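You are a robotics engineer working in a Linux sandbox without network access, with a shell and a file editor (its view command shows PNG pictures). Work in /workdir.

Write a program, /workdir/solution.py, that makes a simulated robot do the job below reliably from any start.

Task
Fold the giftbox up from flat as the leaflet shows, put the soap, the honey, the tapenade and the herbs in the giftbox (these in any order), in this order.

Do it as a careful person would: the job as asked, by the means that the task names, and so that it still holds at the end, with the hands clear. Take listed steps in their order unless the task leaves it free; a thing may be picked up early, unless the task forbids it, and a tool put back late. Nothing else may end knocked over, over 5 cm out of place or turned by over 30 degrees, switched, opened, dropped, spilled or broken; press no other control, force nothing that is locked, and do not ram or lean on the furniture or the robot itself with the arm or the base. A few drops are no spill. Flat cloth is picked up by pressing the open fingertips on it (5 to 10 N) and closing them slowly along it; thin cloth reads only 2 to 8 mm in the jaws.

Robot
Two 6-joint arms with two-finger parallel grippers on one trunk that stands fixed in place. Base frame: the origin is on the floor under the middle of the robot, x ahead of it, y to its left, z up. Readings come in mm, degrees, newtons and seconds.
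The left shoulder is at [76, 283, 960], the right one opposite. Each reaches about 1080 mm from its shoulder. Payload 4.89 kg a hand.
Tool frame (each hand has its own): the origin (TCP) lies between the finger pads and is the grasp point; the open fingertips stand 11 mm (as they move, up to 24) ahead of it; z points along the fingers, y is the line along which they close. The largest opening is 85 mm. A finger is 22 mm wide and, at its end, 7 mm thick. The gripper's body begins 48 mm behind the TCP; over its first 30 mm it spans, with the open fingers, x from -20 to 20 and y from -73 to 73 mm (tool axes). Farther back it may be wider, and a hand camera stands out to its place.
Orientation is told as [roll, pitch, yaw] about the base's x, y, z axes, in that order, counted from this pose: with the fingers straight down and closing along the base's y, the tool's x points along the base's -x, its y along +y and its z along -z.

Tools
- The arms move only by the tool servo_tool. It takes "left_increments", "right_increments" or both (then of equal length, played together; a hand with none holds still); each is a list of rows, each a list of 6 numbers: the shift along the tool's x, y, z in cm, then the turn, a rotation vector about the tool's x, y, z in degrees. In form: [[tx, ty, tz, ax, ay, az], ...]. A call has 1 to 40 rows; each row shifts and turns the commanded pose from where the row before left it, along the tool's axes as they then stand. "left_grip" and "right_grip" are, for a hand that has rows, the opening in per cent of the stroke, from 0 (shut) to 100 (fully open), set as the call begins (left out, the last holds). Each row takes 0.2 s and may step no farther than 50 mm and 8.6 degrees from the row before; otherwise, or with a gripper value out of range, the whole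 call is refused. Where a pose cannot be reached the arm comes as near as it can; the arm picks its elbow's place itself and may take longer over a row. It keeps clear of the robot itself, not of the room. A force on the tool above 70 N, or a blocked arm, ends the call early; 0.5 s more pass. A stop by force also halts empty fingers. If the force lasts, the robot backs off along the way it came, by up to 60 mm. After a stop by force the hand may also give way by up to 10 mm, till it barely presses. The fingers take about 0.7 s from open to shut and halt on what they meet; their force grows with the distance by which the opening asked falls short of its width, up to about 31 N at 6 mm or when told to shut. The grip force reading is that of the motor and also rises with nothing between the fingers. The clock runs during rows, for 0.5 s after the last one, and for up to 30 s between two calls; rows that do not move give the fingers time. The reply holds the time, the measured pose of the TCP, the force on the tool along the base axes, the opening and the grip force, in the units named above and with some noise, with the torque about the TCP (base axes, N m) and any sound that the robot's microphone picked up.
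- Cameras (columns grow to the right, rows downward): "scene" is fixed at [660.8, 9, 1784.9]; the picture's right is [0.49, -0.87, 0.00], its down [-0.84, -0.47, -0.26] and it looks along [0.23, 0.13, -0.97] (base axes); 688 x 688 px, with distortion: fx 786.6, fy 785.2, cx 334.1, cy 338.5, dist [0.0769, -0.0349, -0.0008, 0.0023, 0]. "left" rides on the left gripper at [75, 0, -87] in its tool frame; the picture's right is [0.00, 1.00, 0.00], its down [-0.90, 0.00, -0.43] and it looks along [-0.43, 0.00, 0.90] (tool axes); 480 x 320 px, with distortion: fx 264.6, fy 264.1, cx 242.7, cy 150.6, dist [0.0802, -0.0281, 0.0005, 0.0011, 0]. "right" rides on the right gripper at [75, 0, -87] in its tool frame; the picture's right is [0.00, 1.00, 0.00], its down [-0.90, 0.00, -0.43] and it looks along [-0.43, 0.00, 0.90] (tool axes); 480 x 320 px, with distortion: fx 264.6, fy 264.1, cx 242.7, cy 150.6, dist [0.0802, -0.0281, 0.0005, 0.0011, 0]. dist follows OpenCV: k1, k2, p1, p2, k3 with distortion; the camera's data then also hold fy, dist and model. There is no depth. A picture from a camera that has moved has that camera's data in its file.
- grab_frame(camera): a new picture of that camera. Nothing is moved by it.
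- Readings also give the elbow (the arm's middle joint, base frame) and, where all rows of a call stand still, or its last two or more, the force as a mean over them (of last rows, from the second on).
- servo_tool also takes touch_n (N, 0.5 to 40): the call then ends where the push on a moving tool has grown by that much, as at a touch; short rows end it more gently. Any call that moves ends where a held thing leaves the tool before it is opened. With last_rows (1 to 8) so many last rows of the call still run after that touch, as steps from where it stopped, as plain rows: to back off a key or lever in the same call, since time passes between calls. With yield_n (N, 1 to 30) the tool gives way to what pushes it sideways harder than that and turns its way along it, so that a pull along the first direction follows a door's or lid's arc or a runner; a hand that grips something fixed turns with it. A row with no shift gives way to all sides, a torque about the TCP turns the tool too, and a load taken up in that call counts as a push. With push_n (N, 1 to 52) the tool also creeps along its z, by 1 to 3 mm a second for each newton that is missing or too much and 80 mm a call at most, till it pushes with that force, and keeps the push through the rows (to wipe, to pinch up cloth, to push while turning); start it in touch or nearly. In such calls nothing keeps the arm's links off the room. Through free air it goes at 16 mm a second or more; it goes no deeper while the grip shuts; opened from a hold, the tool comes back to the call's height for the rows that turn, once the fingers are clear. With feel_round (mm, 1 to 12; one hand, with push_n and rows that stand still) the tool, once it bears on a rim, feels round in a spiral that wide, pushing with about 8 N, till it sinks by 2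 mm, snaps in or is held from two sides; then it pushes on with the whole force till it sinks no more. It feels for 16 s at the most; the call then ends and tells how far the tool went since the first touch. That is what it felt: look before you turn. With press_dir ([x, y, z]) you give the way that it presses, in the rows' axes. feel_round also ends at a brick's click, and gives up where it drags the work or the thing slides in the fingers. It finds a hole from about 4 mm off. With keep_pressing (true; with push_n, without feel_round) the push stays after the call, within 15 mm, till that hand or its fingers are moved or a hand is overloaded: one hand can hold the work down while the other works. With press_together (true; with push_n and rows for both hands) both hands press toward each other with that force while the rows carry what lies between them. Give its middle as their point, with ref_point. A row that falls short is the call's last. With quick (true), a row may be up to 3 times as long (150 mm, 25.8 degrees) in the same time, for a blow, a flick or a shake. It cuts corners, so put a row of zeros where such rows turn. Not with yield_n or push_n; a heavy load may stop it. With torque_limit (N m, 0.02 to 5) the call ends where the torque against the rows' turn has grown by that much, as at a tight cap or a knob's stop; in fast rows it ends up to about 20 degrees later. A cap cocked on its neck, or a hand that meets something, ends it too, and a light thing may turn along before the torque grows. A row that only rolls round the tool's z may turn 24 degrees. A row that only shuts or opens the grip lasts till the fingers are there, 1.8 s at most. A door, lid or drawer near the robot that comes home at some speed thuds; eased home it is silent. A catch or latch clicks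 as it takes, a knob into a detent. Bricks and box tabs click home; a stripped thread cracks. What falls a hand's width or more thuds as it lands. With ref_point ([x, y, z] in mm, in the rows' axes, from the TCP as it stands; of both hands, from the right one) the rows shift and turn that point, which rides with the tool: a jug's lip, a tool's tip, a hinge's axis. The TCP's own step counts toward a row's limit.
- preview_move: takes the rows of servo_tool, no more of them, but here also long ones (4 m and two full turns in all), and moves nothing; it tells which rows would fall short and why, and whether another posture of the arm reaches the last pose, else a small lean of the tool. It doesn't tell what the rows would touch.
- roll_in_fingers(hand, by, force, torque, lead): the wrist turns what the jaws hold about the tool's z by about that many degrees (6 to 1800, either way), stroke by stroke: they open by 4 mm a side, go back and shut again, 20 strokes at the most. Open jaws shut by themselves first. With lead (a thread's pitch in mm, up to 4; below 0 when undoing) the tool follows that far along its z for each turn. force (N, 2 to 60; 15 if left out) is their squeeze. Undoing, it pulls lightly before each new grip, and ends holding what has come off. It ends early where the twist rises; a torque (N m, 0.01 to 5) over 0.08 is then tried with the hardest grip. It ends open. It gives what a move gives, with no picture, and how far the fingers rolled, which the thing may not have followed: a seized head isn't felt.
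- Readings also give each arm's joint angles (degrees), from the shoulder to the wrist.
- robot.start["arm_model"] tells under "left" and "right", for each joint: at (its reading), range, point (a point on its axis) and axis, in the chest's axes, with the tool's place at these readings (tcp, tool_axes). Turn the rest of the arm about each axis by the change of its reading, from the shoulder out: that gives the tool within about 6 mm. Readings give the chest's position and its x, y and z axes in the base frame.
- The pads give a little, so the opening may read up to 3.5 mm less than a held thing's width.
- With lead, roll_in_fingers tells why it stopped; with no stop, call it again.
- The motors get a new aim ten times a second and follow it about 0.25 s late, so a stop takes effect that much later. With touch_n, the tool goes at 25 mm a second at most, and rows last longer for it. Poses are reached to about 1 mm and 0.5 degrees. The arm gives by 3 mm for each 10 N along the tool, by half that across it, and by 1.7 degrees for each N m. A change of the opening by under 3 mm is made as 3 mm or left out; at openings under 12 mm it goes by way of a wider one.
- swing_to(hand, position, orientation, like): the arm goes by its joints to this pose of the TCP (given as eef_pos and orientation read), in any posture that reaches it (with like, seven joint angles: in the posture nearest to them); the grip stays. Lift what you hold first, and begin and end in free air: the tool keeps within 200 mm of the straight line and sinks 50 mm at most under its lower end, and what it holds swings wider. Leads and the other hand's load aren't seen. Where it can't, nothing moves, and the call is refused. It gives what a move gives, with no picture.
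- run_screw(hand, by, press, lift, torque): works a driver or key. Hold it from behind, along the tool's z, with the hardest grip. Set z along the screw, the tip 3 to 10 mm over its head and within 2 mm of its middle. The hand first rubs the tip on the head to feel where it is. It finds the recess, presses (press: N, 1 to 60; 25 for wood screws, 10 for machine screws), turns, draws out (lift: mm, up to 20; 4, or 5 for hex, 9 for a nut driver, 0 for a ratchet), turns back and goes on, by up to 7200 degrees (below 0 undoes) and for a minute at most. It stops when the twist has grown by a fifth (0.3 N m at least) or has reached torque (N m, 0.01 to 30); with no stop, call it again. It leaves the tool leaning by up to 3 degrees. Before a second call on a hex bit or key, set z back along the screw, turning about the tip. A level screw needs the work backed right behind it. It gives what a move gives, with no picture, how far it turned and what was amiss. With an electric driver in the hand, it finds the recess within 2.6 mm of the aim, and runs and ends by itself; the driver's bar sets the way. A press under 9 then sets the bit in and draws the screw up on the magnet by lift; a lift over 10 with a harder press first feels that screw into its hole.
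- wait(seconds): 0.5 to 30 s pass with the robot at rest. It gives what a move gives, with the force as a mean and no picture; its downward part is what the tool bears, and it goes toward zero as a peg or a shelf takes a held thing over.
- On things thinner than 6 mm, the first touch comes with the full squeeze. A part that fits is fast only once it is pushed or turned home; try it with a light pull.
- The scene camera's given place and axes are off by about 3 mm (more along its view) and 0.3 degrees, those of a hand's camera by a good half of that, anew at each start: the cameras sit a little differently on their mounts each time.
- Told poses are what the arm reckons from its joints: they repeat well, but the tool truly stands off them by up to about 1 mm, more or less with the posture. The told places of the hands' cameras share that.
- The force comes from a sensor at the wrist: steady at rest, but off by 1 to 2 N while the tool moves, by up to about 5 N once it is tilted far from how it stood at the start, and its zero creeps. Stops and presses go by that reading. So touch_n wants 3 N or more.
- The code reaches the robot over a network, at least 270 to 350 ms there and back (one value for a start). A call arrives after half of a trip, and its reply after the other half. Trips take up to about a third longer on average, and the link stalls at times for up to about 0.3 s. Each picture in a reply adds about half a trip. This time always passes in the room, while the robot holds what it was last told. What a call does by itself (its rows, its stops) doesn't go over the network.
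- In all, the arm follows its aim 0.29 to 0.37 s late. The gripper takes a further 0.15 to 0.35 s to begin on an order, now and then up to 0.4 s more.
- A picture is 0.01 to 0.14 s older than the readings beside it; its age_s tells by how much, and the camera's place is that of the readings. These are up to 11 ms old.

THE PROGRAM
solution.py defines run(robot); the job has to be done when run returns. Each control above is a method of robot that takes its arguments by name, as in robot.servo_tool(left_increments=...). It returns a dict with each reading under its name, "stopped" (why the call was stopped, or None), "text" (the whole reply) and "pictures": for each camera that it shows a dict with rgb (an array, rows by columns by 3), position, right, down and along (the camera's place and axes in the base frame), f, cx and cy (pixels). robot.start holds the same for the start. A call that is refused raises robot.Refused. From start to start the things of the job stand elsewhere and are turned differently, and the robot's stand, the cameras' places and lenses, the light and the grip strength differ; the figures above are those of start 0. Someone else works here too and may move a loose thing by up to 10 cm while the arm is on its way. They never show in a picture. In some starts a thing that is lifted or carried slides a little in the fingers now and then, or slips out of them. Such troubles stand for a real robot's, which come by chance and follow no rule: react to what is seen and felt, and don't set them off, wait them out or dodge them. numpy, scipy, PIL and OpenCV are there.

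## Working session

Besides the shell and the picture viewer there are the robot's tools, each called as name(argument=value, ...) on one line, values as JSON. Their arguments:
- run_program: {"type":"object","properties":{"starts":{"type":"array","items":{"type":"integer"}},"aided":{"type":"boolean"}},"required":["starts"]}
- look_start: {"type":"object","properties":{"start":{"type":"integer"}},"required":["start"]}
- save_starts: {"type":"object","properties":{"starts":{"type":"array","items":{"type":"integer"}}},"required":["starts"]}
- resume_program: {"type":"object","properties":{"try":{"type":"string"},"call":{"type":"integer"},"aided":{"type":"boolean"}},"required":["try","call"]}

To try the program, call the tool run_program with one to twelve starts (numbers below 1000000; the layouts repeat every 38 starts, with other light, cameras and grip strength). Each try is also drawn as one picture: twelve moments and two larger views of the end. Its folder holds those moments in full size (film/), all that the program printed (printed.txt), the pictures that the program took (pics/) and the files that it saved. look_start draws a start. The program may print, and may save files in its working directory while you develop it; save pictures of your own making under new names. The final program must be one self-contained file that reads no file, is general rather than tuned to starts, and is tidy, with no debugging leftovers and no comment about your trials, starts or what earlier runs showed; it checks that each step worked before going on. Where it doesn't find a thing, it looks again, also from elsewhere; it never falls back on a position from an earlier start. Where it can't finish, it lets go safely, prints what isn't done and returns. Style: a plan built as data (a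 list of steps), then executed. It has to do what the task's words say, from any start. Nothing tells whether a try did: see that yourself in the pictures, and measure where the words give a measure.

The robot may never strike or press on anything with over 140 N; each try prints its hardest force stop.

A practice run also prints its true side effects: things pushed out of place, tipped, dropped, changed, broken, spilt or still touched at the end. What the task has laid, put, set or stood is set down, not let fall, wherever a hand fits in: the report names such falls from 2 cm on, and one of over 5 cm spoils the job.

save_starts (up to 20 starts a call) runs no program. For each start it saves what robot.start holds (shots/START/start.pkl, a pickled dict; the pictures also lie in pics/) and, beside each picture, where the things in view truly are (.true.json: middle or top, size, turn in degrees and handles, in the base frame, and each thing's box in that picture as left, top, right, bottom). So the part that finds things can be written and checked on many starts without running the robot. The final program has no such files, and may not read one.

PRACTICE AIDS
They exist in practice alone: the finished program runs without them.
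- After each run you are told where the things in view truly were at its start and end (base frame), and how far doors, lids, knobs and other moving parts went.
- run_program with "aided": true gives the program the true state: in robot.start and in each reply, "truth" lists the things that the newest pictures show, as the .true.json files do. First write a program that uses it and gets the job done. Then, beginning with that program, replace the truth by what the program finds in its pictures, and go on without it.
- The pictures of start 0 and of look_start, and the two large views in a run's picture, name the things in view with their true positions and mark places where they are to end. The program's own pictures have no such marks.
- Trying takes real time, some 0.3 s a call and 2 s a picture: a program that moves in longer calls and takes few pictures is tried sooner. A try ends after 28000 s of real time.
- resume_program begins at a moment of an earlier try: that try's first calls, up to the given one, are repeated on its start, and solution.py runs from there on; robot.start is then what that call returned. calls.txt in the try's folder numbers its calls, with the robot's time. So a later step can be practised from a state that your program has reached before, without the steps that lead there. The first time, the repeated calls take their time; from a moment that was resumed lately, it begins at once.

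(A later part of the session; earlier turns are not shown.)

```bash
cd /workdir/src && wc -l *.py && cat a_base.py
```

```text
  239 a_base.py
  200 b_box.py
   10 build.py
  127 c_goods.py
  380 d_fold.py
   84 dev.py
  144 e_pack.py
    4 ed.py
   79 f_plan.py
 1267 total
"""Fold the giftbox up from flat, then put the soap, the honey, the tapenade and the herbs in it.

Lengths are in mm and angles in degrees. In the box's own frame, x runs across the box away from
the robot, y along it to the left, and z up from the table. The blank is folded at the table's
front edge, where a finger can get under the panels that overhang it.
"""
from copy import copy
from dataclasses import dataclass
from itertools import chain

import cv2
import numpy as np
from scipy.optimize import least_squares
from scipy.spatial.transform import Rotation

LEFT, RIGHT = 1, -1
FAR, NEAR = 1, -1
HAND = {LEFT: "left", RIGHT: "right"}
X, Y, Z = np.eye(3)
UPRIGHT = np.eye(3)
FINGERS_DOWN = np.diag([-1.0, 1.0, -1.0])
SHUT_TIP = 23.8                      # the shut fingertips stand this far ahead of the TCP
WIDE_OPEN = 85.0
HAND_CAMERA = np.array([75.0, 0.0, -87.0])
WOOD = np.log(np.float32([205, 140, 100]))   # about how the table top looks


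class Trouble(Exception):
    """A step did not go as planned."""


# ---------------------------------------------------------------- geometry

def vec(*values):
    return np.array(values, float)


def cos(angle):
    return np.cos(np.radians(angle))


def sin(angle):
    return np.sin(np.radians(angle))


def rot(axis, angle):
    return Rotation.from_rotvec(axis * np.radians(angle)).as_matrix()


def tip_at(opening):
    """The middle between the fingertips, in the tool's frame."""
    return vec(0, 0, np.interp(opening, [20, 40, 60, 85], [SHUT_TIP, 22.4, 18.8, 11.9]))


class Frame:
    """A place on the table and a turn about the vertical."""

    def __init__(self, origin, yaw):
        self.origin, self.yaw, self.axes = vec(*origin), yaw, rot(Z, yaw)

    def point(self, local):
        return self.origin + np.asarray(local, float) @ self.axes.T

    def local(self, point):
        return (point - self.origin) @ self.axes

    def pose(self, local, lean=UPRIGHT, tip=(0, 0, SHUT_TIP)):
        """The TCP pose that brings the tool's point `tip` to `local`, with the hand so leant."""
        axes = self.axes @ lean @ FINGERS_DOWN
        return self.point(local) - axes @ vec(*tip), axes

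    def toward(self, other, share):
        return Frame(self.origin + share * (other.origin - self.origin),
                     self.yaw + share * (other.yaw - self.yaw))

    def grid(self, xs, ys):
        x, y = np.meshgrid(xs, ys)
        return self.point(np.stack([x, y, np.zeros_like(x)], -1))


# ---------------------------------------------------------------- the arms

class Arms:
    """Moves one hand at a time through absolute poses, and keeps the latest readings."""

    def __init__(self, robot):
        self.robot = robot
        self.readings = dict(robot.start)
        self.aim = {side: self.pose(side) for side in HAND}
        self.mounts = {}             # how far each camera sits off its told place
        self.woods = {}              # the table's colour in each camera

    def pose(self, side):
        turn = Rotation.from_euler("xyz", self.readings[HAND[side] + "_orientation"], degrees=True)
        return vec(*self.readings[HAND[side] + "_eef_pos"]), turn.as_matrix() @ FINGERS_DOWN

    def force(self, side):
        return vec(*self.readings[HAND[side] + "_force"])

    def opening(self, side):
        return self.readings[HAND[side] + "_grip_width"]

    def look(self, camera):
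        picture = Picture(self.robot.grab_frame(camera=camera)["pictures"][camera], self.woods.get(camera, WOOD))
        return picture.remounted(self.mounts.get(camera, np.zeros(6)))

    def move(self, side, poses, grip=None, step=45.0, rest=0, touch=None):
        """Go through the poses. Tells how it ended: "there", "touch" or "slip"."""
        path = [self.aim[side]]
        for place, axes in poses:
            start, start_axes = path[-1]
            turn = Rotation.from_matrix(start_axes.T @ axes).as_rotvec()
            rows = max(np.linalg.norm(place - start) / step, np.degrees(np.linalg.norm(turn)) / 8, 1)
            for share in np.linspace(0, 1, int(np.ceil(rows)) + 1)[1:]:
                path.append((start + share * (place - start),
                             start_axes @ Rotation.from_rotvec(share * turn).as_matrix()))
        path += path[-1:] * rest
        for first in range(0, len(path) - 1, 40):
            end = self._play(side, path[first:first + 41], grip, touch)
            if end != "there":
                return end
        return "there"

    def shift(self, side, by, **how):
        place, axes = self.aim[side]
        return self.move(side, [(place + by, axes)], **how)

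    def grip(self, side, opening):
        return self.move(side, [self.aim[side]], grip=opening, rest=5)

    def _play(self, side, path, grip, touch):
        rows = [[*(axes.T @ (to - at) / 10).tolist(),
                 *Rotation.from_matrix(axes.T @ to_axes).as_rotvec(degrees=True).tolist()]
                for (at, axes), (to, to_axes) in zip(path, path[1:])]
        order = {HAND[side] + "_increments": rows}
        if grip is not None:
            order[HAND[side] + "_grip"] = float(np.clip(100 * grip / WIDE_OPEN, 0, 100))
        if touch:
            order["touch_n"] = touch
        reply = self.robot.servo_tool(**order)
        self.readings.update(reply)
        stop, place = reply["stopped"], self.pose(side)[0]
        if stop and "row's line" in stop:
            self.aim[side] = nearest_on(path, place)
            return "touch"
        if stop:
            self.aim = {each: self.pose(each) for each in HAND}
            if "left the tool" in stop:
                return "slip"
            raise Trouble(stop)
        self.aim[side] = path[-1]
        if np.linalg.norm(place - path[-1][0]) > 5 + 0.7 * np.linalg.norm(self.force(side)):
            self.aim[side] = self.pose(side)
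            raise Trouble(f"the {HAND[side]} hand fell short of its aim")
        return "there"


def nearest_on(path, place):
    """The pose on a path that lies nearest to a place."""
    poses = []
    for (start, _), (end, axes) in zip(path, path[1:]):
        way = end - start
        poses.append((start + way * np.clip((place - start) @ way / max(way @ way, 1e-9), 0, 1), axes))
    return min(poses, key=lambda pose: np.linalg.norm(pose[0] - place))


def view_pose(frame, distance, tilt):
    """The pose from which a hand's camera sees the frame's origin clear of the fingers."""
    sight = vec(-sin(13), 0, cos(13))
    return frame.pose((0, 0, 0), rot(Y, -tilt), HAND_CAMERA + distance * sight)


# ---------------------------------------------------------------- pictures

class Picture:
    """A camera's picture with its geometry. Colours are logarithms, counted from the table's wood."""

    def __init__(self, data, wood=WOOD):
        self.log = np.log(cv2.GaussianBlur(np.asarray(data["rgb"], np.float32), (0, 0), 0.6) + 10) - wood
        self.red = self.log[..., 0] - self.log[..., 1]
        self.yellow = self.log[..., 1] - self.log[..., 2]
        self.eye = vec(*data["position"])
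        self.axes = np.array([data["right"], data["down"], data["along"]], float)
        self.focal = vec(data["f"], data.get("fy", data["f"]))
        self.centre = vec(data["cx"], data["cy"])
        self.dist = vec(*data.get("dist", [0] * 5))

    def remounted(self, error):
        """The same picture, with the camera shifted and turned along its own axes."""
        other = copy(self)
        other.eye = self.eye + error[:3] @ self.axes
        other.axes = Rotation.from_rotvec(error[3:], degrees=True).as_matrix() @ self.axes
        return other

    def project(self, points):
        seen = (points - self.eye) @ self.axes.T
        depth = np.maximum(seen[..., 2], 1.0)
        x, y = seen[..., 0] / depth, seen[..., 1] / depth
        k1, k2, p1, p2, k3 = self.dist
        r = np.minimum(x * x + y * y, 2.0)
        gain = 1 + r * (k1 + r * (k2 + r * k3))
        bent = np.stack([x * gain + 2 * p1 * x * y + p2 * (r + 2 * x * x),
                         y * gain + 2 * p2 * x * y + p1 * (r + 2 * y * y)], -1)
        return self.centre + self.focal * np.clip(bent, -5, 5)

    def cast(self, points, height):
        """Where the lines of sight through the points meet a level plane."""
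        return self.eye + (points - self.eye) * (height - self.eye[2]) / (points[..., 2:] - self.eye[2])


def sample(image, pixels):
    """The image's values at a table of pixels; NaN outside it."""
    pixels = pixels.astype(np.float32)
    return cv2.remap(image, pixels[..., 0], pixels[..., 1], cv2.INTER_LINEAR,
                     borderMode=cv2.BORDER_CONSTANT, borderValue=(np.nan,) * 4)


def table_colour(pictures, frame):
    """The colour of the table top beside and behind a place."""
    spots = np.vstack([frame.grid(np.linspace(0, 130, 14), [-240, -220, 220, 240]),
                       frame.grid(np.linspace(125, 170, 14), np.arange(-150, 151, 50))])
    return np.nanmedian([sample(picture.log, picture.project(spots)) for picture in pictures], (0, 1, 2))


def find_table_edge(picture, near, reach, step):
    """The straight step from the dark floor to the light table top, as a frame on it, or None."""
    light = picture.log @ np.float32([1, 1, -1])
    xs, ys = np.arange(-reach, reach, step), np.arange(-330, 331, 6.0)
    best, edge = 0.08, None
    for turn in np.arange(-4, 4.01, 0.1) * step:
        frame = Frame(near.origin, near.yaw + turn)
        top = sample(light, picture.project(frame.grid(xs, ys)))
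        rise = np.minimum(top[:, 6:-2] - top[:, 2:-6], top[:, 8:] - top[:, :-8])
        score = np.nansum(0.4 * np.tanh(rise / 0.4), 0) / np.maximum(np.isfinite(rise).sum(0), 50)
        if score.max() > best:
            best, edge = score.max(), Frame(frame.point((xs[score.argmax() + 4], 0, 0)), frame.yaw)
    return edge
```

```bash
cd /workdir/src && cat d_fold.py
```

```text
# ---------------------------------------------------------------- the job's state and common moves

WORK_INSET = 34.0                    # the box's middle lies this far behind the table's edge
WORK_Y = 50.0
PRESS = vec(-0.15, 0, -1)            # aimed this way, the springy arm pushes straight down
LOOSE = {"x": 8.0, "y": 8.0, "yaw": 3.0}


class Job:
    """The robot and what it knows so far."""

    def __init__(self, robot):
        self.arms = Arms(robot)
        self.box = None
        self.bench = None            # where the box is folded
        self.hold = None             # the good that a hand holds

    @property
    def frame(self):
        return frame_of(self.box)


def expect(condition, complaint):
    if not condition:
        raise Trouble(complaint)


def park(job, *sides):
    """Take the hands up and out to their own sides, one after the other."""
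    for side in sides:
        place, axes = job.arms.aim[side]
        rest = vec(580, WORK_Y + side * 350, 1000)
        if np.linalg.norm(place - rest) > 10:
            job.arms.move(side, [(vec(*place[:2], max(place[2], 910)), axes), (rest, FINGERS_DOWN)])


def view(job, side, frame, distance, tilt):
    job.arms.move(side, [view_pose(frame, distance, tilt)], grip=WIDE_OPEN, rest=1)
    return job.arms.look(HAND[side])


def overviews(job):
    """Pictures of the whole work area, from one place after another."""
    park(job, RIGHT, LEFT)
    yield job.arms.look("scene")
    for side in HAND:
        for tilt in (0, 20):
            job.arms.move(side, [(vec(700, WORK_Y + side * 90, 1130), rot(Y, -tilt) @ FINGERS_DOWN)],
                          grip=WIDE_OPEN, rest=1)
            picture = job.arms.look(HAND[side])
            park(job, side)
            yield picture


def spot_box(pictures, box, heights):
    """Search the pictures for the box, until one shows it clearly."""
    for picture in pictures:
        found = search_box(picture, box, 400, np.arange(-90, 90, 6), heights, 6)
        near = heights if len(heights) == 1 else found["z"] + np.arange(-30, 31, 10)
        found = search_box(picture, found, 20, np.arange(-6, 7, 2), near, 3)
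        found = fit_box([picture], found, LOOSE)
        if edge_evidence([picture], found).mean() > 0.75:
            return found
    raise Trouble("the giftbox is not to be seen")


def survey(job, side, *options):
    """Look at the box and update it. Each option lists the states that some creases may be in."""
    for _ in range(3):
        place, box = job.frame.origin, job.box
        lean = np.clip((place[0] - 690) / 6, 0, 22)
        pictures = [view(job, side, Frame(place + side * aside * Y, 0), 370, lean + tilt)
                    for aside, tilt in ((-75, 14), (75, -6))]
        if edge_evidence(pictures, box).mean() < 0.7:
            box = search_box(pictures[1], box, 120, np.arange(-36, 37, 2), [box["z"]], 3)
        box = fit_box(pictures, box, LOOSE if job.bench else {**LOOSE, "z": 10.0})
        for changes in options:
            box = likeliest(pictures, box, [{}, *changes])
        springy = ("outer",) if is_locked(box, LEFT) or is_locked(box, RIGHT) else ("outer", "wall")
        sprung = {name: 3.0 for name in CREASES if name[0] in springy and 10 < box[name] != LOCKED[0]}
        box = fit_box(pictures, box, {**LOOSE, **sprung})
        seen = edge_evidence(pictures, box).mean() > 0.7
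        job.box = box if seen else spot_box(overviews(job), job.box, [job.box["z"]])
        if seen and np.linalg.norm(job.frame.origin - place) < 30:
            return
    raise Trouble("the giftbox is not to be seen clearly")


def press(job, side, depth, push):
    """Feel down by up to `depth`, then press on by `push`. Tells the TCP's height at the touch."""
    expect(job.arms.shift(side, -depth * Z, step=2, touch=4) == "touch", "the finger met nothing")
    height = job.arms.pose(side)[0][2]
    job.arms.shift(side, push * PRESS, rest=2)
    return height


def feel_to(job, side, *poses):
    expect(job.arms.move(side, poses, step=5, touch=6) == "there", "something is in the way")


def check_pinned(job, side):
    """See with the free hand that the pinned box lies as thought."""
    frame = job.frame
    picture = view(job, side, Frame(frame.point((0, side * 140, 0)), frame.yaw), 330, 0)
    box = fit_box([picture], job.box, LOOSE)
    expect(edge_evidence([picture], box).mean() > 0.45 and off_by(frame_of(box), frame) < 14,
           "the giftbox has moved")


def pin(job, side, spot, lean, tip):
    """Press the base on the table with one hand."""
    frame, spot = job.frame, vec(*spot, 0)
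    park(job, -side)
    job.arms.move(side, [frame.pose(spot + height * Z, lean, tip) for height in (130, 60)], grip=0)
    feel_to(job, side, frame.pose(spot + 7 * Z, lean, tip))
    press(job, side, 12, 9)
    check_pinned(job, -side)


def pin_for_end(job, end):
    pin(job, -end, (0, -end * 30), rot(X, end * 35) @ rot(Z, -end * 90), (-11, 0, SHUT_TIP))


def against(frame, point, normal, lean, gap=CARD / 2):
    """The shut fingertips touch the plane through the point, from the side of its normal."""
    corners = vec(*[(x, y, 0) for x in (-11, 11) for y in (-7, 7)]) @ (lean @ FINGERS_DOWN).T
    return frame.pose(point + (gap + (corners @ normal).max()) * normal, lean)


def off_by(frame, goal):
    """How far the box's ends lie from where they should."""
    return np.linalg.norm((frame.origin - goal.origin)[:2]) + 160 * abs(sin(frame.yaw - goal.yaw))


def drag_flat(job, goal):
    """Drag the flat blank with two fingertips. It turns only while it slides, hence the detour."""
    start, tip = job.frame, tip_at(80)
    side = LEFT if start.origin[1] > 0 else RIGHT
    park(job, -side)
    job.arms.move(side, [start.pose(height * Z, tip=tip) for height in (110, 40)], grip=80)
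    feel_to(job, side, start.pose(10 * Z, tip=tip))
    height = press(job, side, 20, 4) - tip[2] - CARD
    start = Frame((*start.origin[:2], job.arms.aim[side][0][2] - tip[2]), start.yaw)
    end = Frame((*goal.origin[:2], start.origin[2]), goal.yaw)
    way = end.origin - start.origin
    detour = np.clip(4 * abs(end.yaw - start.yaw) - np.linalg.norm(way) / 2, 0, 70) * side * Y
    job.arms.move(side, [Frame(start.origin + 1.05 * share * way + sin(180 * share) * detour,
                               start.yaw + 1.15 * share * (end.yaw - start.yaw)).pose(0 * Z, tip=tip)
                         for share in np.linspace(0.1, 1, 10)], rest=1)
    job.arms.shift(side, 120 * Z)
    job.box = {**placed(job.box, goal), "z": height}
    survey(job, side)


def lead_by_wall(job, face, goal):
    """Take a standing long wall in the fingers and lead the box over the table."""
    start, lean, wall = job.frame, rot(Z, 90), vec(face * HALF_WIDTH, 0, 15.5)
    end = Frame((*goal.origin[:2], start.origin[2]), goal.yaw)
    park(job, LEFT)
    job.arms.move(RIGHT, [start.pose(wall + vec(4 * face, 0, height), lean) for height in (110, 42)], grip=44)
    feel_to(job, RIGHT, start.pose(wall, lean))
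    job.arms.grip(RIGHT, 0)
    held = 0.8 < job.arms.opening(RIGHT) < 5
    if held:
        swerve = -abs(end.yaw - start.yaw) / 7 * X   # keeps the turning flaps off the trays
        way = [(start.toward(end, share).pose(wall, lean), share) for share in np.linspace(0, 1, 25)]
        job.arms.move(RIGHT, [(place + sin(180 * share) * swerve, axes) for (place, axes), share in way], rest=2)
    place, axes = job.arms.pose(RIGHT)
    job.arms.grip(RIGHT, 44)
    job.arms.shift(RIGHT, 110 * Z)
    expect(held, "the fingers missed the wall")
    yaw = np.degrees(np.arctan2(-axes[1, 1], -axes[0, 1]))
    job.box = placed(job.box, Frame((*(place - rot(Z, yaw) @ wall)[:2], start.origin[2]), yaw))
    if abs(yaw) > 90:
        job.box = turned_round(job.box)
    survey(job, RIGHT)


def slide(job, goal, tolerance):
    """Bring the box to a place on the table."""
    for _ in range(6):
        if off_by(job.frame, goal) < tolerance:
            return
        standing = [face for face in (NEAR, FAR) if job.box["wall", face] > 60]
        if standing:
            lead_by_wall(job, standing[0], goal)
        else:
            drag_flat(job, goal)
    expect(off_by(job.frame, goal) < 1.5 * tolerance, "the giftbox does not slide to its place")


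# ---------------------------------------------------------------- folding

def end_state(end, angles):
    return {(part, end): angle for part, angle in zip(("outer", "top", "inner"), angles)}


def straight_states(end):
    return [end_state(end, (outer, 0, 0)) for outer in range(0, 61, 4)]


def bent_states(end):
    return [end_state(end, (outer, top, inner))
            for outer in (48, 54) for top in range(10, 71, 10) for inner in (5, 45)]


def find_blank(job):
    first = Picture(job.arms.robot.start["pictures"]["scene"])
    flat = placed(dict.fromkeys(CREASES, 0.0), Frame((780, 0, 760), 0))
    job.box = spot_box(chain([first], overviews(job)), flat, np.arange(720, 801, 40))
    side = LEFT if job.box["y"] > 0 else RIGHT
    park(job, -side)
    survey(job, side)
    edge = Frame((job.box["x"] - 135, WORK_Y, job.box["z"]), 0)
    for distance, reach, step in ((360, 110, 2), (300, 25, 0.7)):
        edge = find_table_edge(view(job, side, edge, distance, -13), edge, reach, step)
        expect(edge, "the table's edge is not to be seen")
    job.bench = Frame(edge.point(WORK_INSET * X), edge.yaw)


def slide_to_edge(job):
    slide(job, job.bench, 22)


def calibrate(job, side):
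    """Learn how a hand's camera sits on its mount and sees colours, with the flat blank as the target."""
    park(job, -side)
    place = job.frame.origin
    pictures = [view(job, side, Frame(place, turn), distance, tilt)
                for turn, distance, tilt in ((85, 360, -13), (0, 260, 0), (-85, 360, -13), (0, 370, 10))]
    mount = fit_mount(pictures, job.box)
    pictures = [picture.remounted(mount) for picture in pictures]
    box = fit_box(pictures, job.box, LOOSE)
    expect(min(edge_evidence([picture], box).mean() for picture in pictures) > 0.6, "the views disagree")
    job.box, job.arms.mounts[HAND[side]] = box, mount
    job.arms.woods[HAND[side]] = WOOD + table_colour(pictures, job.frame)


def fold_near_wall(job):
    """Scoop the overhanging long wall up and bend it well over, so that it springs back upright."""
    slide(job, job.bench, 28)
    pin(job, LEFT, (20, 20), rot(X, -40), (0, 7, SHUT_TIP))
    frame, lean, tip = job.frame, rot(Y, -35) @ rot(Z, 90), (0, -7, SHUT_TIP)

    def at(angle):
        up = vec(-cos(angle), 0, sin(angle))
        if angle < 55:
            return frame.pose(vec(8 - HALF_WIDTH, 0, -11.5) + WALL_HEIGHT * up, lean, tip)
        return against(frame, vec(-HALF_WIDTH, 0, CARD / 2) + 29 * up, vec(-sin(angle), 0, -cos(angle)), lean)

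    job.arms.move(RIGHT, [frame.pose(spot, lean, tip) for spot in ((-130, 0, 80), (-120, 0, -22))], grip=0)
    job.arms.move(RIGHT, [frame.pose((-97, 0, -22), lean, tip), *map(at, np.linspace(0, 150, 13))],
                  step=15, rest=3)
    job.arms.move(RIGHT, [*map(at, np.linspace(150, 55, 6)), frame.pose((-110, 0, 40), lean, tip)], step=20)
    job.arms.shift(RIGHT, 100 * Z)
    job.box["wall", NEAR] = 76.0
    park(job, LEFT)
    survey(job, RIGHT, [{("wall", NEAR): angle} for angle in range(0, 101, 5)])
    expect(job.box["wall", NEAR] > 65, "the long wall did not stay up")


def turn_round(job):
    """Spin the box by half a turn, so that the other long wall overhangs the table."""
    if job.box["wall", FAR] < 60:
        lead_by_wall(job, NEAR, Frame(job.bench.origin, job.bench.yaw - 180))
    expect(job.box["wall", FAR] > 60, "the giftbox did not turn")


def fold_ears(job, end):
    """Swing both ears of one end in, far enough that they spring back square."""
    pin_for_end(job, end)
    frame = job.frame

    def at(face, angle, gap=CARD / 2, lift=0.0):
        up, inward = wall_axes(job.box, face)
        point = (vec(face * HALF_WIDTH, end * EAR_CREASE, 0) + 22 * up
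                 + 36 * (cos(angle) * end * Y + sin(angle) * inward))
        normal = (sin(angle) * end * Y - cos(angle) * inward) * (1, 1, 0)
        return against(frame, vec(*point[:2], 16 + lift), normal / np.linalg.norm(normal), UPRIGHT, gap)

    for face in (FAR, NEAR):
        if job.box["ear", face, end] < 70:
            job.arms.move(end, [at(face, 0, 16, 70), at(face, 0, 16)], grip=0)
            job.arms.move(end, [at(face, angle) for angle in np.linspace(0, 156, 13)], rest=2)
            job.arms.move(end, [*(at(face, angle) for angle in np.linspace(156, 70, 7)), at(face, 70, 3, 70)])
            job.box["ear", face, end] = 87.0
    park(job, end)
    job.arms.shift(-end, 130 * Z)
    survey(job, -end, *([{("ear", face, end): angle} for angle in (0, 10, 20)] for face in (FAR, NEAR)))
    expect(min(job.box["ear", face, end] for face in (FAR, NEAR)) > 70, "an ear still sticks out")


def raise_end(job, end):
    """Lift the end flap by the side that overhangs the table, and crease it upright."""
    slide(job, job.bench, 10)
    pin_for_end(job, end)
    frame, lean, tip = job.frame, rot(Y, -62) @ rot(Z, -end * 90), (-11, end * 7, 12)

    def at(angle, out=0.0, lift=0.0):
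        x = np.interp(angle, [20, 40], [-57, -51]) - out
        return frame.pose((x, end * (HALF_LENGTH + 70 * cos(angle) + 1), 70 * sin(angle) + lift), lean, tip)

    job.arms.move(end, [at(0, 40, 90), at(0, 25, -10)], grip=0)
    job.arms.move(end, [at(0, 0, -10)], step=5, touch=6)
    job.arms.move(end, [at(angle) for angle in np.linspace(0, 85, 10)], rest=2)
    job.arms.move(end, [*map(at, np.linspace(85, 30, 5)), at(30, 35), at(30, 35, 100)])
    job.box.update(end_state(end, RAISED))
    park(job, end)
    job.arms.shift(-end, 130 * Z)
    survey(job, -end, straight_states(end))
    expect(job.box["outer", end] > 34, "the end wall did not come up")


def pin_by_ears(job, end):
    """Press one end's ears down on the base. That stands both long walls upright and holds the box."""
    frame, lean = job.frame, rot(Z, -end * 90)

    def at(y, z, opening):
        return frame.pose((0, end * y, z), lean, tip_at(opening))

    park(job, -end)
    job.arms.move(end, [at(91, 130, 52), at(91, 50, 52)], grip=52, rest=1)
    for y, z, opening in ((91, 44, 44), (88, 39, 35), (79, 33, 26)):
        job.arms.move(end, [at(y, z, opening)], grip=opening, step=2, rest=1)
    for z in range(24, 11, -3):
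        job.arms.move(end, [at(78, z, 24)], grip=24, step=2, rest=1)
        if job.arms.force(end)[2] > 11:
            return check_pinned(job, -end)
    raise Trouble("the fingers missed the ears")


def lock_end(job, end):
    """Roll the inner wall over the ears and squeeze it home, so that its tabs drop in the slots."""
    if job.box["outer", end] < 32:
        raise_end(job, end)
    if is_locked(job.box, -end):
        pin_for_end(job, end)
    else:
        pin_by_ears(job, -end)
    frame, arms = job.frame, job.arms

    def go(opening, *spots, step=5):
        """Lead the pad of the inner finger through (y, z) spots; the outer one backs the wall."""
        poses = [frame.pose((0, end * (y + opening / 2), z), tip=tip_at(opening)) for y, z in spots]
        if arms.move(end, poses, grip=opening, step=step, rest=2) == "slip":
            arms.move(end, poses[-1:], grip=opening, step=step, rest=2)

    def under(angle, radius):
        """The back of the inner finger lies against the flap's underside."""
        spot = vec(0, end * (HALF_LENGTH + 1 + radius * cos(angle)), radius * sin(angle))
        return frame.pose(spot, rot(X, -end * min(90 - angle, 45)), tip_at(30) - end * 22 * Y)

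    if job.box["top", end] + job.box["inner", end] < 45:
        arms.move(end, [under(50, 170), under(25, 115), under(31, 80)], grip=30)
        arms.move(end, [under(angle, 80) for angle in range(36, 91, 6)], rest=1)
        go(30, *((98 + 33 * cos(angle), 45.6 + 33 * sin(angle)) for angle in range(105, 181, 15)))
    else:
        go(32, (104, 130), (104, 60), step=45)
        go(32, (98, 52), (82, 49), (66, 42))
    go(28, (65, 34), step=4)
    go(21, (72, 25), (74, 13), step=4)
    go(18, (76, 6), step=3)
    for height in (7, 9, 5):
        go(12, (81, 6), step=3)
        go(0, (88.6, height), step=3)
        if arms.opening(end) < 8.5:
            break
    arms.grip(end, 80)
    job.box.update({**end_state(end, LOCKED), ("wall", NEAR): 88.0, ("wall", FAR): 88.0})
    park(job, end)
    arms.shift(-end, 130 * Z)
    survey(job, -end, straight_states(end) + bent_states(end))
    expect(is_locked(job.box, end), "the end wall sprang open again")


def slide_back(job):
    """Put the box well on the table again, square to its edge."""
    slide(job, Frame(job.bench.point(60 * X), job.bench.yaw), 15)
```

```bash
cd /workdir/src && cat b_box.py f_plan.py dev.py build.py
```

```text
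# ---------------------------------------------------------------- the giftbox and how it is seen

CARD = 1.6                           # thickness
HALF_WIDTH, HALF_LENGTH = 61.0, 90.8  # from the middle of the base to its creases
EAR_CREASE = 88.5
WALL_HEIGHT = 44.0
WALL_TOP = 4.8
CREASES = ([("wall", face) for face in (NEAR, FAR)]
           + [("ear", face, end) for face in (NEAR, FAR) for end in HAND]
           + [(part, end) for end in HAND for part in ("outer", "top", "inner")])
RAISED, LOCKED = (41, 1, 1), (90, 86, 94)   # angles of an end's outer, top and inner creases


def outline_of(*corners):
    """Points every few mm along a polygon."""
    corners = np.array(corners, float)
    return np.vstack([np.linspace(a, b, max(int(np.linalg.norm(b - a) / 4), 1), endpoint=False)
                      for a, b in zip(corners, np.roll(corners, -1, 0))])


def strip(half_width, start, end):
    return outline_of((-half_width, start), (half_width, start), (half_width, end), (-half_width, end))


BASE_PANEL = strip(HALF_WIDTH, -HALF_LENGTH, HALF_LENGTH)
WALL_PANEL = strip(EAR_CREASE, 0, WALL_HEIGHT)
EAR_PANEL = outline_of((0, 2), (0, 42.5), (32.5, 40.5), (57.8, 26.5), (57.8, 6), (53.5, 2))
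END_PANELS = (("outer", WALL_HEIGHT, strip(62, 0, WALL_HEIGHT)),
              ("top", WALL_TOP, strip(60, 0, WALL_TOP)),
              ("inner", WALL_HEIGHT, outline_of((-59, 0), (59, 0), (56, 44), (-56, 44))))


def frame_of(box):
    """A box is a dict of its place ("x", "y", "z", "yaw") and of the angles of its CREASES."""
    return Frame((box["x"], box["y"], box["z"]), box["yaw"])


def placed(box, frame):
    return {**box, **dict(zip("xyz", frame.origin)), "yaw": frame.yaw}


def turned_round(box):
    """The same box, told from its other side."""
    mirrored = {name: box[(name[0], *(-sign for sign in name[1:]))] for name in CREASES}
    return {**box, **mirrored, "yaw": box["yaw"] % 360 - 180}


def is_locked(box, end):
    return box["outer", end] == LOCKED[0]


def wall_axes(box, face):
    """Up a long wall, and square to it into the box."""
    angle = box["wall", face]
    return vec(face * cos(angle), 0, sin(angle)), vec(-face * sin(angle), 0, cos(angle))


def card_faces(box, eye):
    """The outlines of those faces of the box's panels that are turned to the eye."""
    middle = Z * CARD / 2
    panels = [(middle, X, Y, BASE_PANEL)]
    for face in (NEAR, FAR):
        up, inward = wall_axes(box, face)
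        crease = middle + face * HALF_WIDTH * X
        panels.append((crease, Y, up, WALL_PANEL))
        for end in HAND:
            angle = box["ear", face, end]
            panels.append((crease + end * EAR_CREASE * Y, cos(angle) * end * Y + sin(angle) * inward,
                           up, EAR_PANEL))
    for end in HAND:
        crease, angle = middle + end * HALF_LENGTH * Y, 0
        for part, length, shape in END_PANELS:
            angle += box[part, end]
            along = vec(0, end * cos(angle), sin(angle))
            panels.append((crease, X, along, shape))
            crease = crease + length * along
    frame, faces = frame_of(box), []
    for origin, u, v, shape in panels:
        normal = np.cross(u, v)
        skin = origin + normal * np.sign(normal @ (frame.local(eye) - origin)) * CARD / 2
        faces.append(frame.point(skin + shape[:, :1] * u + shape[:, 1:] * v))
    return faces


def filled(size, polygons):
    mask = np.zeros(size, np.float32)
    for polygon in polygons:
        cv2.fillPoly(mask, [np.round(polygon * 8).astype(np.int32)], 1.0, shift=3)
    return mask


def silhouette(picture, box):
    """Which outline points lie on the box's silhouette, with their pixels and outward normals."""
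    polygons = [picture.project(face) for face in card_faces(box, picture.eye)]
    normals = []
    for polygon in polygons:
        normal = (np.roll(polygon, -1, 0) - np.roll(polygon, 1, 0))[:, ::-1] * (1, -1)
        normal *= np.sign(np.sum(normal * (polygon - polygon.mean(0))))
        normals.append(normal / (np.linalg.norm(normal, axis=1, keepdims=True) + 1e-9))
    pixels, normals = np.vstack(polygons), np.vstack(normals)
    cover = across(filled(picture.yellow.shape, polygons), pixels, normals, vec(-3, 2, 5))
    index = np.flatnonzero((cover[:, 0] > 0.9) & (cover[:, 1] < 0.3) & (cover[:, 2] < 0.1))
    return index, pixels[index], normals[index]


def across(image, pixels, normals, offsets):
    return sample(image, pixels[:, None] + offsets[:, None] * normals[:, None])


def edge_evidence(pictures, box):
    """For each point of the silhouette, from 0 to 1: whether yellow card ends there."""
    evidence = []
    for picture in pictures:
        _, pixels, normals = silhouette(picture, box)
        inside, outside = across(picture.yellow, pixels, normals, vec(-3, 3)).T
        evidence.append(np.clip(np.nan_to_num(inside - outside) / 0.3, 0, 1))
    return np.concatenate(evidence)


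def search_box(picture, box, radius, turns, heights, cell):
    """The place near the given one at which the box's silhouette covers the yellow best."""
    half = int(235 / cell)
    steps = np.arange(-half - int(radius / cell), half + int(radius / cell) + 1) * cell
    yellow = np.clip(picture.yellow - np.percentile(picture.yellow, 45), 0, 0.7).astype(np.float32)
    best, found = -np.inf, box
    for height in heights:
        centre = picture.cast(frame_of(box).origin, height)
        top = np.nan_to_num(sample(yellow, picture.project(Frame(centre, 0).grid(steps, steps))))
        for turn in turns:
            trial = placed(box, Frame(centre, box["yaw"] + turn))
            inside = filled((2 * half + 1,) * 2, [(picture.cast(face, height) - centre)[:, :2] / cell + half
                                                  for face in card_faces(trial, picture.eye)])
            band = np.ones((2 * round(18 / cell) + 1,) * 2, np.uint8)
            ring, rim = cv2.dilate(inside, band) - inside, inside - 0.7 * cv2.erode(inside, band)
            match = cv2.matchTemplate(top, rim / rim.sum() - ring / ring.sum(), cv2.TM_CCORR)
            _, score, _, (column, row) = cv2.minMaxLoc(match)
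            if score > best:
                place = centre + vec(steps[column + half], steps[row + half], 0)
                best, found = score, placed(box, Frame(place, trial["yaw"]))
    return found


def edge_marks(picture, box, reach):
    """Where the card truly ends, within `reach` pixels of each point of the silhouette."""
    offsets = np.arange(-reach - 1.5, reach + 4.6, 0.25)
    index, pixels, normals = silhouette(picture, box)
    profile = across(picture.yellow, pixels, normals, offsets)
    drop = np.nan_to_num(profile[:, :-24] - np.maximum(profile[:, 12:-12], profile[:, 24:]))
    at = drop.argmax(1)
    clear = (drop.max(1) > 0.12) & (at > 0) & (at < drop.shape[1] - 1)
    return index[clear], (pixels + offsets[at + 6, None] * normals)[clear], normals[clear]


def fit_edges(model, spread):
    """The corrections, each about as large as its spread, that lay a model on the card's edges.

    The model turns corrections into pictures and a box.
    """
    def misses(values, marks):
        pictures, box = model(values)
        parts = [values / spread]
        for picture, (index, targets, normals) in zip(pictures, marks):
            pixels = picture.project(np.vstack(card_faces(box, picture.eye))[index])
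            parts.append(np.sum((pixels - targets) * normals, 1) / 3)
        return np.concatenate(parts)

    values = np.zeros(len(spread))
    for reach in (9, 5, 3):
        pictures, box = model(values)
        marks = [edge_marks(picture, box, reach) for picture in pictures]
        values = least_squares(misses, values, x_scale=spread, loss="cauchy", f_scale=reach / 7,
                               max_nfev=8, args=(marks,)).x
    return values


def corrected(box, names, values):
    return {**box, **{name: box[name] + value for name, value in zip(names, values)}}


def fit_box(pictures, box, free):
    """Refine the box. `free` tells which of its values may be off, and how far."""
    return corrected(box, free, fit_edges(lambda values: (pictures, corrected(box, free, values)),
                                          vec(*free.values())))


def fit_mount(pictures, box):
    """How a camera sits off its told place, from pictures of the box taken from all round."""
    def model(values):
        return ([picture.remounted(values[:6]) for picture in pictures],
                corrected(box, ("x", "y", "yaw"), values[6:]))

    return fit_edges(model, vec(1.5, 1.5, 2.5, 0.2, 0.2, 0.2, 8, 8, 3))[:6]


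def likeliest(pictures, box, changes):
    """The box with that one of the changes that the pictures bear out best."""
    return max(({**box, **change} for change in changes),
               key=lambda trial: np.sum(edge_evidence(pictures, trial) - 0.6))


# ---------------------------------------------------------------- the plan

TRIES = 4


def back_off(job):
    """Take the hands clear, a pressing one last. A held good stays held, just above the others."""
    arms = job.arms
    for side in sorted(HAND, key=lambda each: arms.force(each)[2]):
        if job.hold and job.hold.side == side:
            place, axes = arms.aim[side]
            carry(job, (vec(*place[:2], job.hold.pose(job.frame, CARRY_HEIGHT)[0][2]), axes))
        else:
            if 0.8 < arms.opening(side) < 75:
                arms.grip(side, max(arms.opening(side) + 10, 44))
            park(job, side)


def stand_clear(job):
    back_off(job)
    if job.hold:
        put_back(job)
        back_off(job)


@dataclass(frozen=True)
class Step:
    name: str
    action: object
    arguments: tuple = ()
    needed_later: bool = True


STAND_CLEAR = Step("take the hands clear", stand_clear)
PLAN = [
    Step("find the flat giftbox and the table's edge", find_blank),
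    Step("slide the giftbox to the edge", slide_to_edge),
    Step("calibrate the left camera", calibrate, (LEFT,)),
    Step("calibrate the right camera", calibrate, (RIGHT,)),
    Step("fold the first long wall up", fold_near_wall),
    Step("turn the giftbox round", turn_round),
    Step("fold the second long wall up", fold_near_wall),
    Step("fold the left ears in", fold_ears, (LEFT,)),
    Step("fold the right ears in", fold_ears, (RIGHT,)),
    Step("raise the right end wall", raise_end, (RIGHT,)),
    Step("raise the left end wall", raise_end, (LEFT,)),
    Step("roll the left end wall over and lock it", lock_end, (LEFT,)),
    Step("roll the right end wall over and lock it", lock_end, (RIGHT,)),
    Step("slide the giftbox back from the edge", slide_back),
    *(Step(f"put the {good.name} in the giftbox", pack, (good,), needed_later=False) for good in GOODS),
]


def attempt(job, step):
    """Carry a step out, starting it afresh after trouble. Tells whether it worked."""
    for tried in range(TRIES):
        try:
            if tried:
                back_off(job)
                if job.bench and not job.hold:
                    survey(job, LEFT if job.box["y"] > 0 else RIGHT)
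            step.action(job, *step.arguments)
            return True
        except (Trouble, job.arms.robot.Refused) as trouble:
            print(f"Trouble when trying to {step.name}: {trouble}.")
    return False


def run(robot):
    job, undone = Job(robot), []
    for step in PLAN:
        if any(earlier.needed_later for earlier in undone):
            undone.append(step)
        elif not attempt(job, step):
            undone.append(step)
            attempt(job, STAND_CLEAR)
    if not attempt(job, STAND_CLEAR):
        undone.append(STAND_CLEAR)
    print("Not done: " + "; ".join(step.name for step in undone) + "." if undone else "The job is done.")

# ---- dev wrapper
import builtins,pickle,traceback
np.set_printoptions(precision=1,suppress=True,linewidth=200)
def print(*a):
    with open('log.txt','a') as f: builtins.print(*a,file=f)
class Spy:
    def __init__(s,r): s.r=r;s.start=r.start;s.Refused=r.Refused;s.n=N0;s.T={};s.H={};s.fresh=set();s.t=0;s.take(r.start)
    def take(s,o):
        t=o.get('truth') or []
        if isinstance(t,dict): t=t.get('things',t)
        for x in t: s.T[x['name']]=x;s.fresh.add(x['name'])
        return o
    def grab_frame(s,**k): 
        s.n+=1;o=s.take(s.r.grab_frame(**k));s.H[s.n]={n:t for n,t in s.T.items() if ' ' not in n};pickle.dump(s.H,open('truth.pkl','wb'));return o
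    def __getattr__(s,n):
        def f(**k): s.n+=1;return getattr(s.r,n)(**k)
        return f
    def servo_tool(s,**k):
        s.n+=1;o=s.r.servo_tool(**k);h='left' if 'left_increments' in k else 'right';g='left' if h=='right' else 'right';s.t=o['t']
        extra=[l for l in o['text'].splitlines() if not l.startswith(('t:','left_','right_','chest','left joints','right joints','stopped in row'))]
        st=(o['stopped'] or '');st='touch' if "row's line" in st else st.replace('; the commanded pose is now the measured one','')
        print(' .%d'%s.n,h[0],vec(*o[h+'_eef_pos']),'F',vec(*o[h+'_force']),'w',o[h+'_grip_width'],'oF',o[g+'_force'][2],st)
        if extra: print('  TEXT',s.n,extra)
        return s.take(o)
def short(n): return ''.join(w[0] for w in n.split()[1:]).upper()
def report(job,tag,box=None):
    b=box or job.box;s=job.arms.robot;out=[tag,frame_of(b).origin,'%.1f'%b['yaw'],' '.join('%s%+d=%.0f'%(n[0][0],n[1],b[n]) for n in CREASES if b[n] and n[0] in('wall','outer'))]
    if 'giftbox' in s.T:
        g=s.T['giftbox'];out+=['ERR',frame_of(b).origin-g['centre']+Z,'%.1f'%(b['yaw']-(g['yaw']%180-90))]
        if not box: out+=[' '.join('%s=%.0f'%(short(n),t['now']) for n,t in sorted(s.T.items()) if abs(t.get('now',0))>3 and n in s.fresh)]
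    s.fresh=set();print(*out)
_ev=edge_evidence;LAST={'e':np.zeros(1),'b':None}
def edge_evidence(p,b): LAST.update(e=_ev(p,b),b=b);return LAST['e']
_survey=survey
def survey(job,side,*a):
    try: _survey(job,side,*a)
    finally: report(job,'  SURVEY%s q%.2f'%(HAND[side][0],LAST['e'].mean()))
_pin=check_pinned
def check_pinned(job,*a):
    try: _pin(job,*a)
    finally: report(job,'  PIN q%.2f'%LAST['e'].mean(),LAST['b'])
def wrap(i,st):
    def act(job,*a):
        s=job.arms.robot;print('STEP',i,st.name,'call',s.n,'t',s.t)
        d={k:((v.origin.tolist(),float(v.yaw)) if isinstance(v,Frame) else v) for k,v in vars(job).items() if k!='arms'}
        d['_cams']=[{k:v.tolist() for k,v in m.items()} for m in (job.arms.mounts,job.arms.woods)];d['hold']=None
        pickle.dump((i,s.n,d),open('state%d.pkl'%s.n,'wb'))
        try:
            st.action(job,*a)
            if 'calib' in st.name: report(job,'  CALIB %s'%np.array2string(job.arms.mounts[HAND[a[0]]],precision=2))
            if i==0: print('  BENCH',job.bench.origin,job.bench.yaw)
        except Exception as e: print('  TROUBLE',repr(e) if isinstance(e,Trouble) else traceback.format_exc());raise
    return Step(st.name,act,st.arguments)
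_fit_good=fit_good
def fit_good(p,g,n):
    l=_fit_good(p,g,n);t=SPY[0].T.get(g.name)
    print('  FIT%d'%len(p),g.name,frame_of(l).origin,'yaw %.0f tip %d m %.2f'%(l['yaw'],l['tip'],l['match']),*(['ERR',frame_of(l).origin-(*t['centre'][:2],t['foot_top_z'][0]),t['yaw']%180-90,t['tilt']] if t else []))
    return l
_si=shows_inside
def shows_inside(p,g,b):
    print('  INSIDE',*('%.2f'%_si(p,x,b) for x in GOODS))
    return _si(p,g,b)
_wb=watch_box
def watch_box(job,side):
    try: return _wb(job,side)
    finally: report(job,'  WATCH q%.2f'%LAST['e'].mean(),LAST['b'])
PLAN=[wrap(i,s) for i,s in enumerate(PLAN)]
PLAN=PLAN[FROM:TO] if TO>0 else [s for i,s in enumerate(PLAN) if i>=FROM and not 3<i<13]
SPY=[]
_Job=Job
def Job(robot):
    j=_Job(robot)
    for k,v in (pickle.loads(STATE)[2] if STATE else {}).items(): setattr(j,k,Frame(*v) if isinstance(v,tuple) else v)
    if hasattr(j,'_cams'): j.arms.mounts={k:np.array(v) for k,v in j._cams[0].items()};j.arms.woods={k:np.float32(v) for k,v in j._cams[1].items()}
    return j
if 'run' in globals(): _run=run
else:
    def _run(robot):
        j=Job(robot)
        try:
            for s in PLAN: s.action(j,*s.arguments)
        except Exception: pass
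def run(robot): SPY.append(Spy(robot));_run(SPY[0])
import sys,glob,pickle
# build.py final | dev [try call [to]]
src=''.join(open(f).read() for f in sorted(glob.glob('/workdir/src/?_*.py')))
if sys.argv[1]=='dev':
    st,fr,n=None,0,0;to=int(sys.argv[4]) if len(sys.argv)>4 else 99
    if len(sys.argv)>3 and sys.argv[2]!='-':
        st=open('/workdir/runs/%s/state%s.pkl'%(sys.argv[2],sys.argv[3]),'rb').read();fr,n,_=pickle.loads(st)
    src+='\nFROM,TO,N0,STATE=%d,%d,%d,%r\n'%(fr,to,n,st)+open('/workdir/src/dev.py').read()
open('/workdir/solution.py','w').write(src)
open('/workdir/my/sol.py','w').write(''.join(open(f).read() for f in sorted(glob.glob('/workdir/src/?_*.py'))))
```

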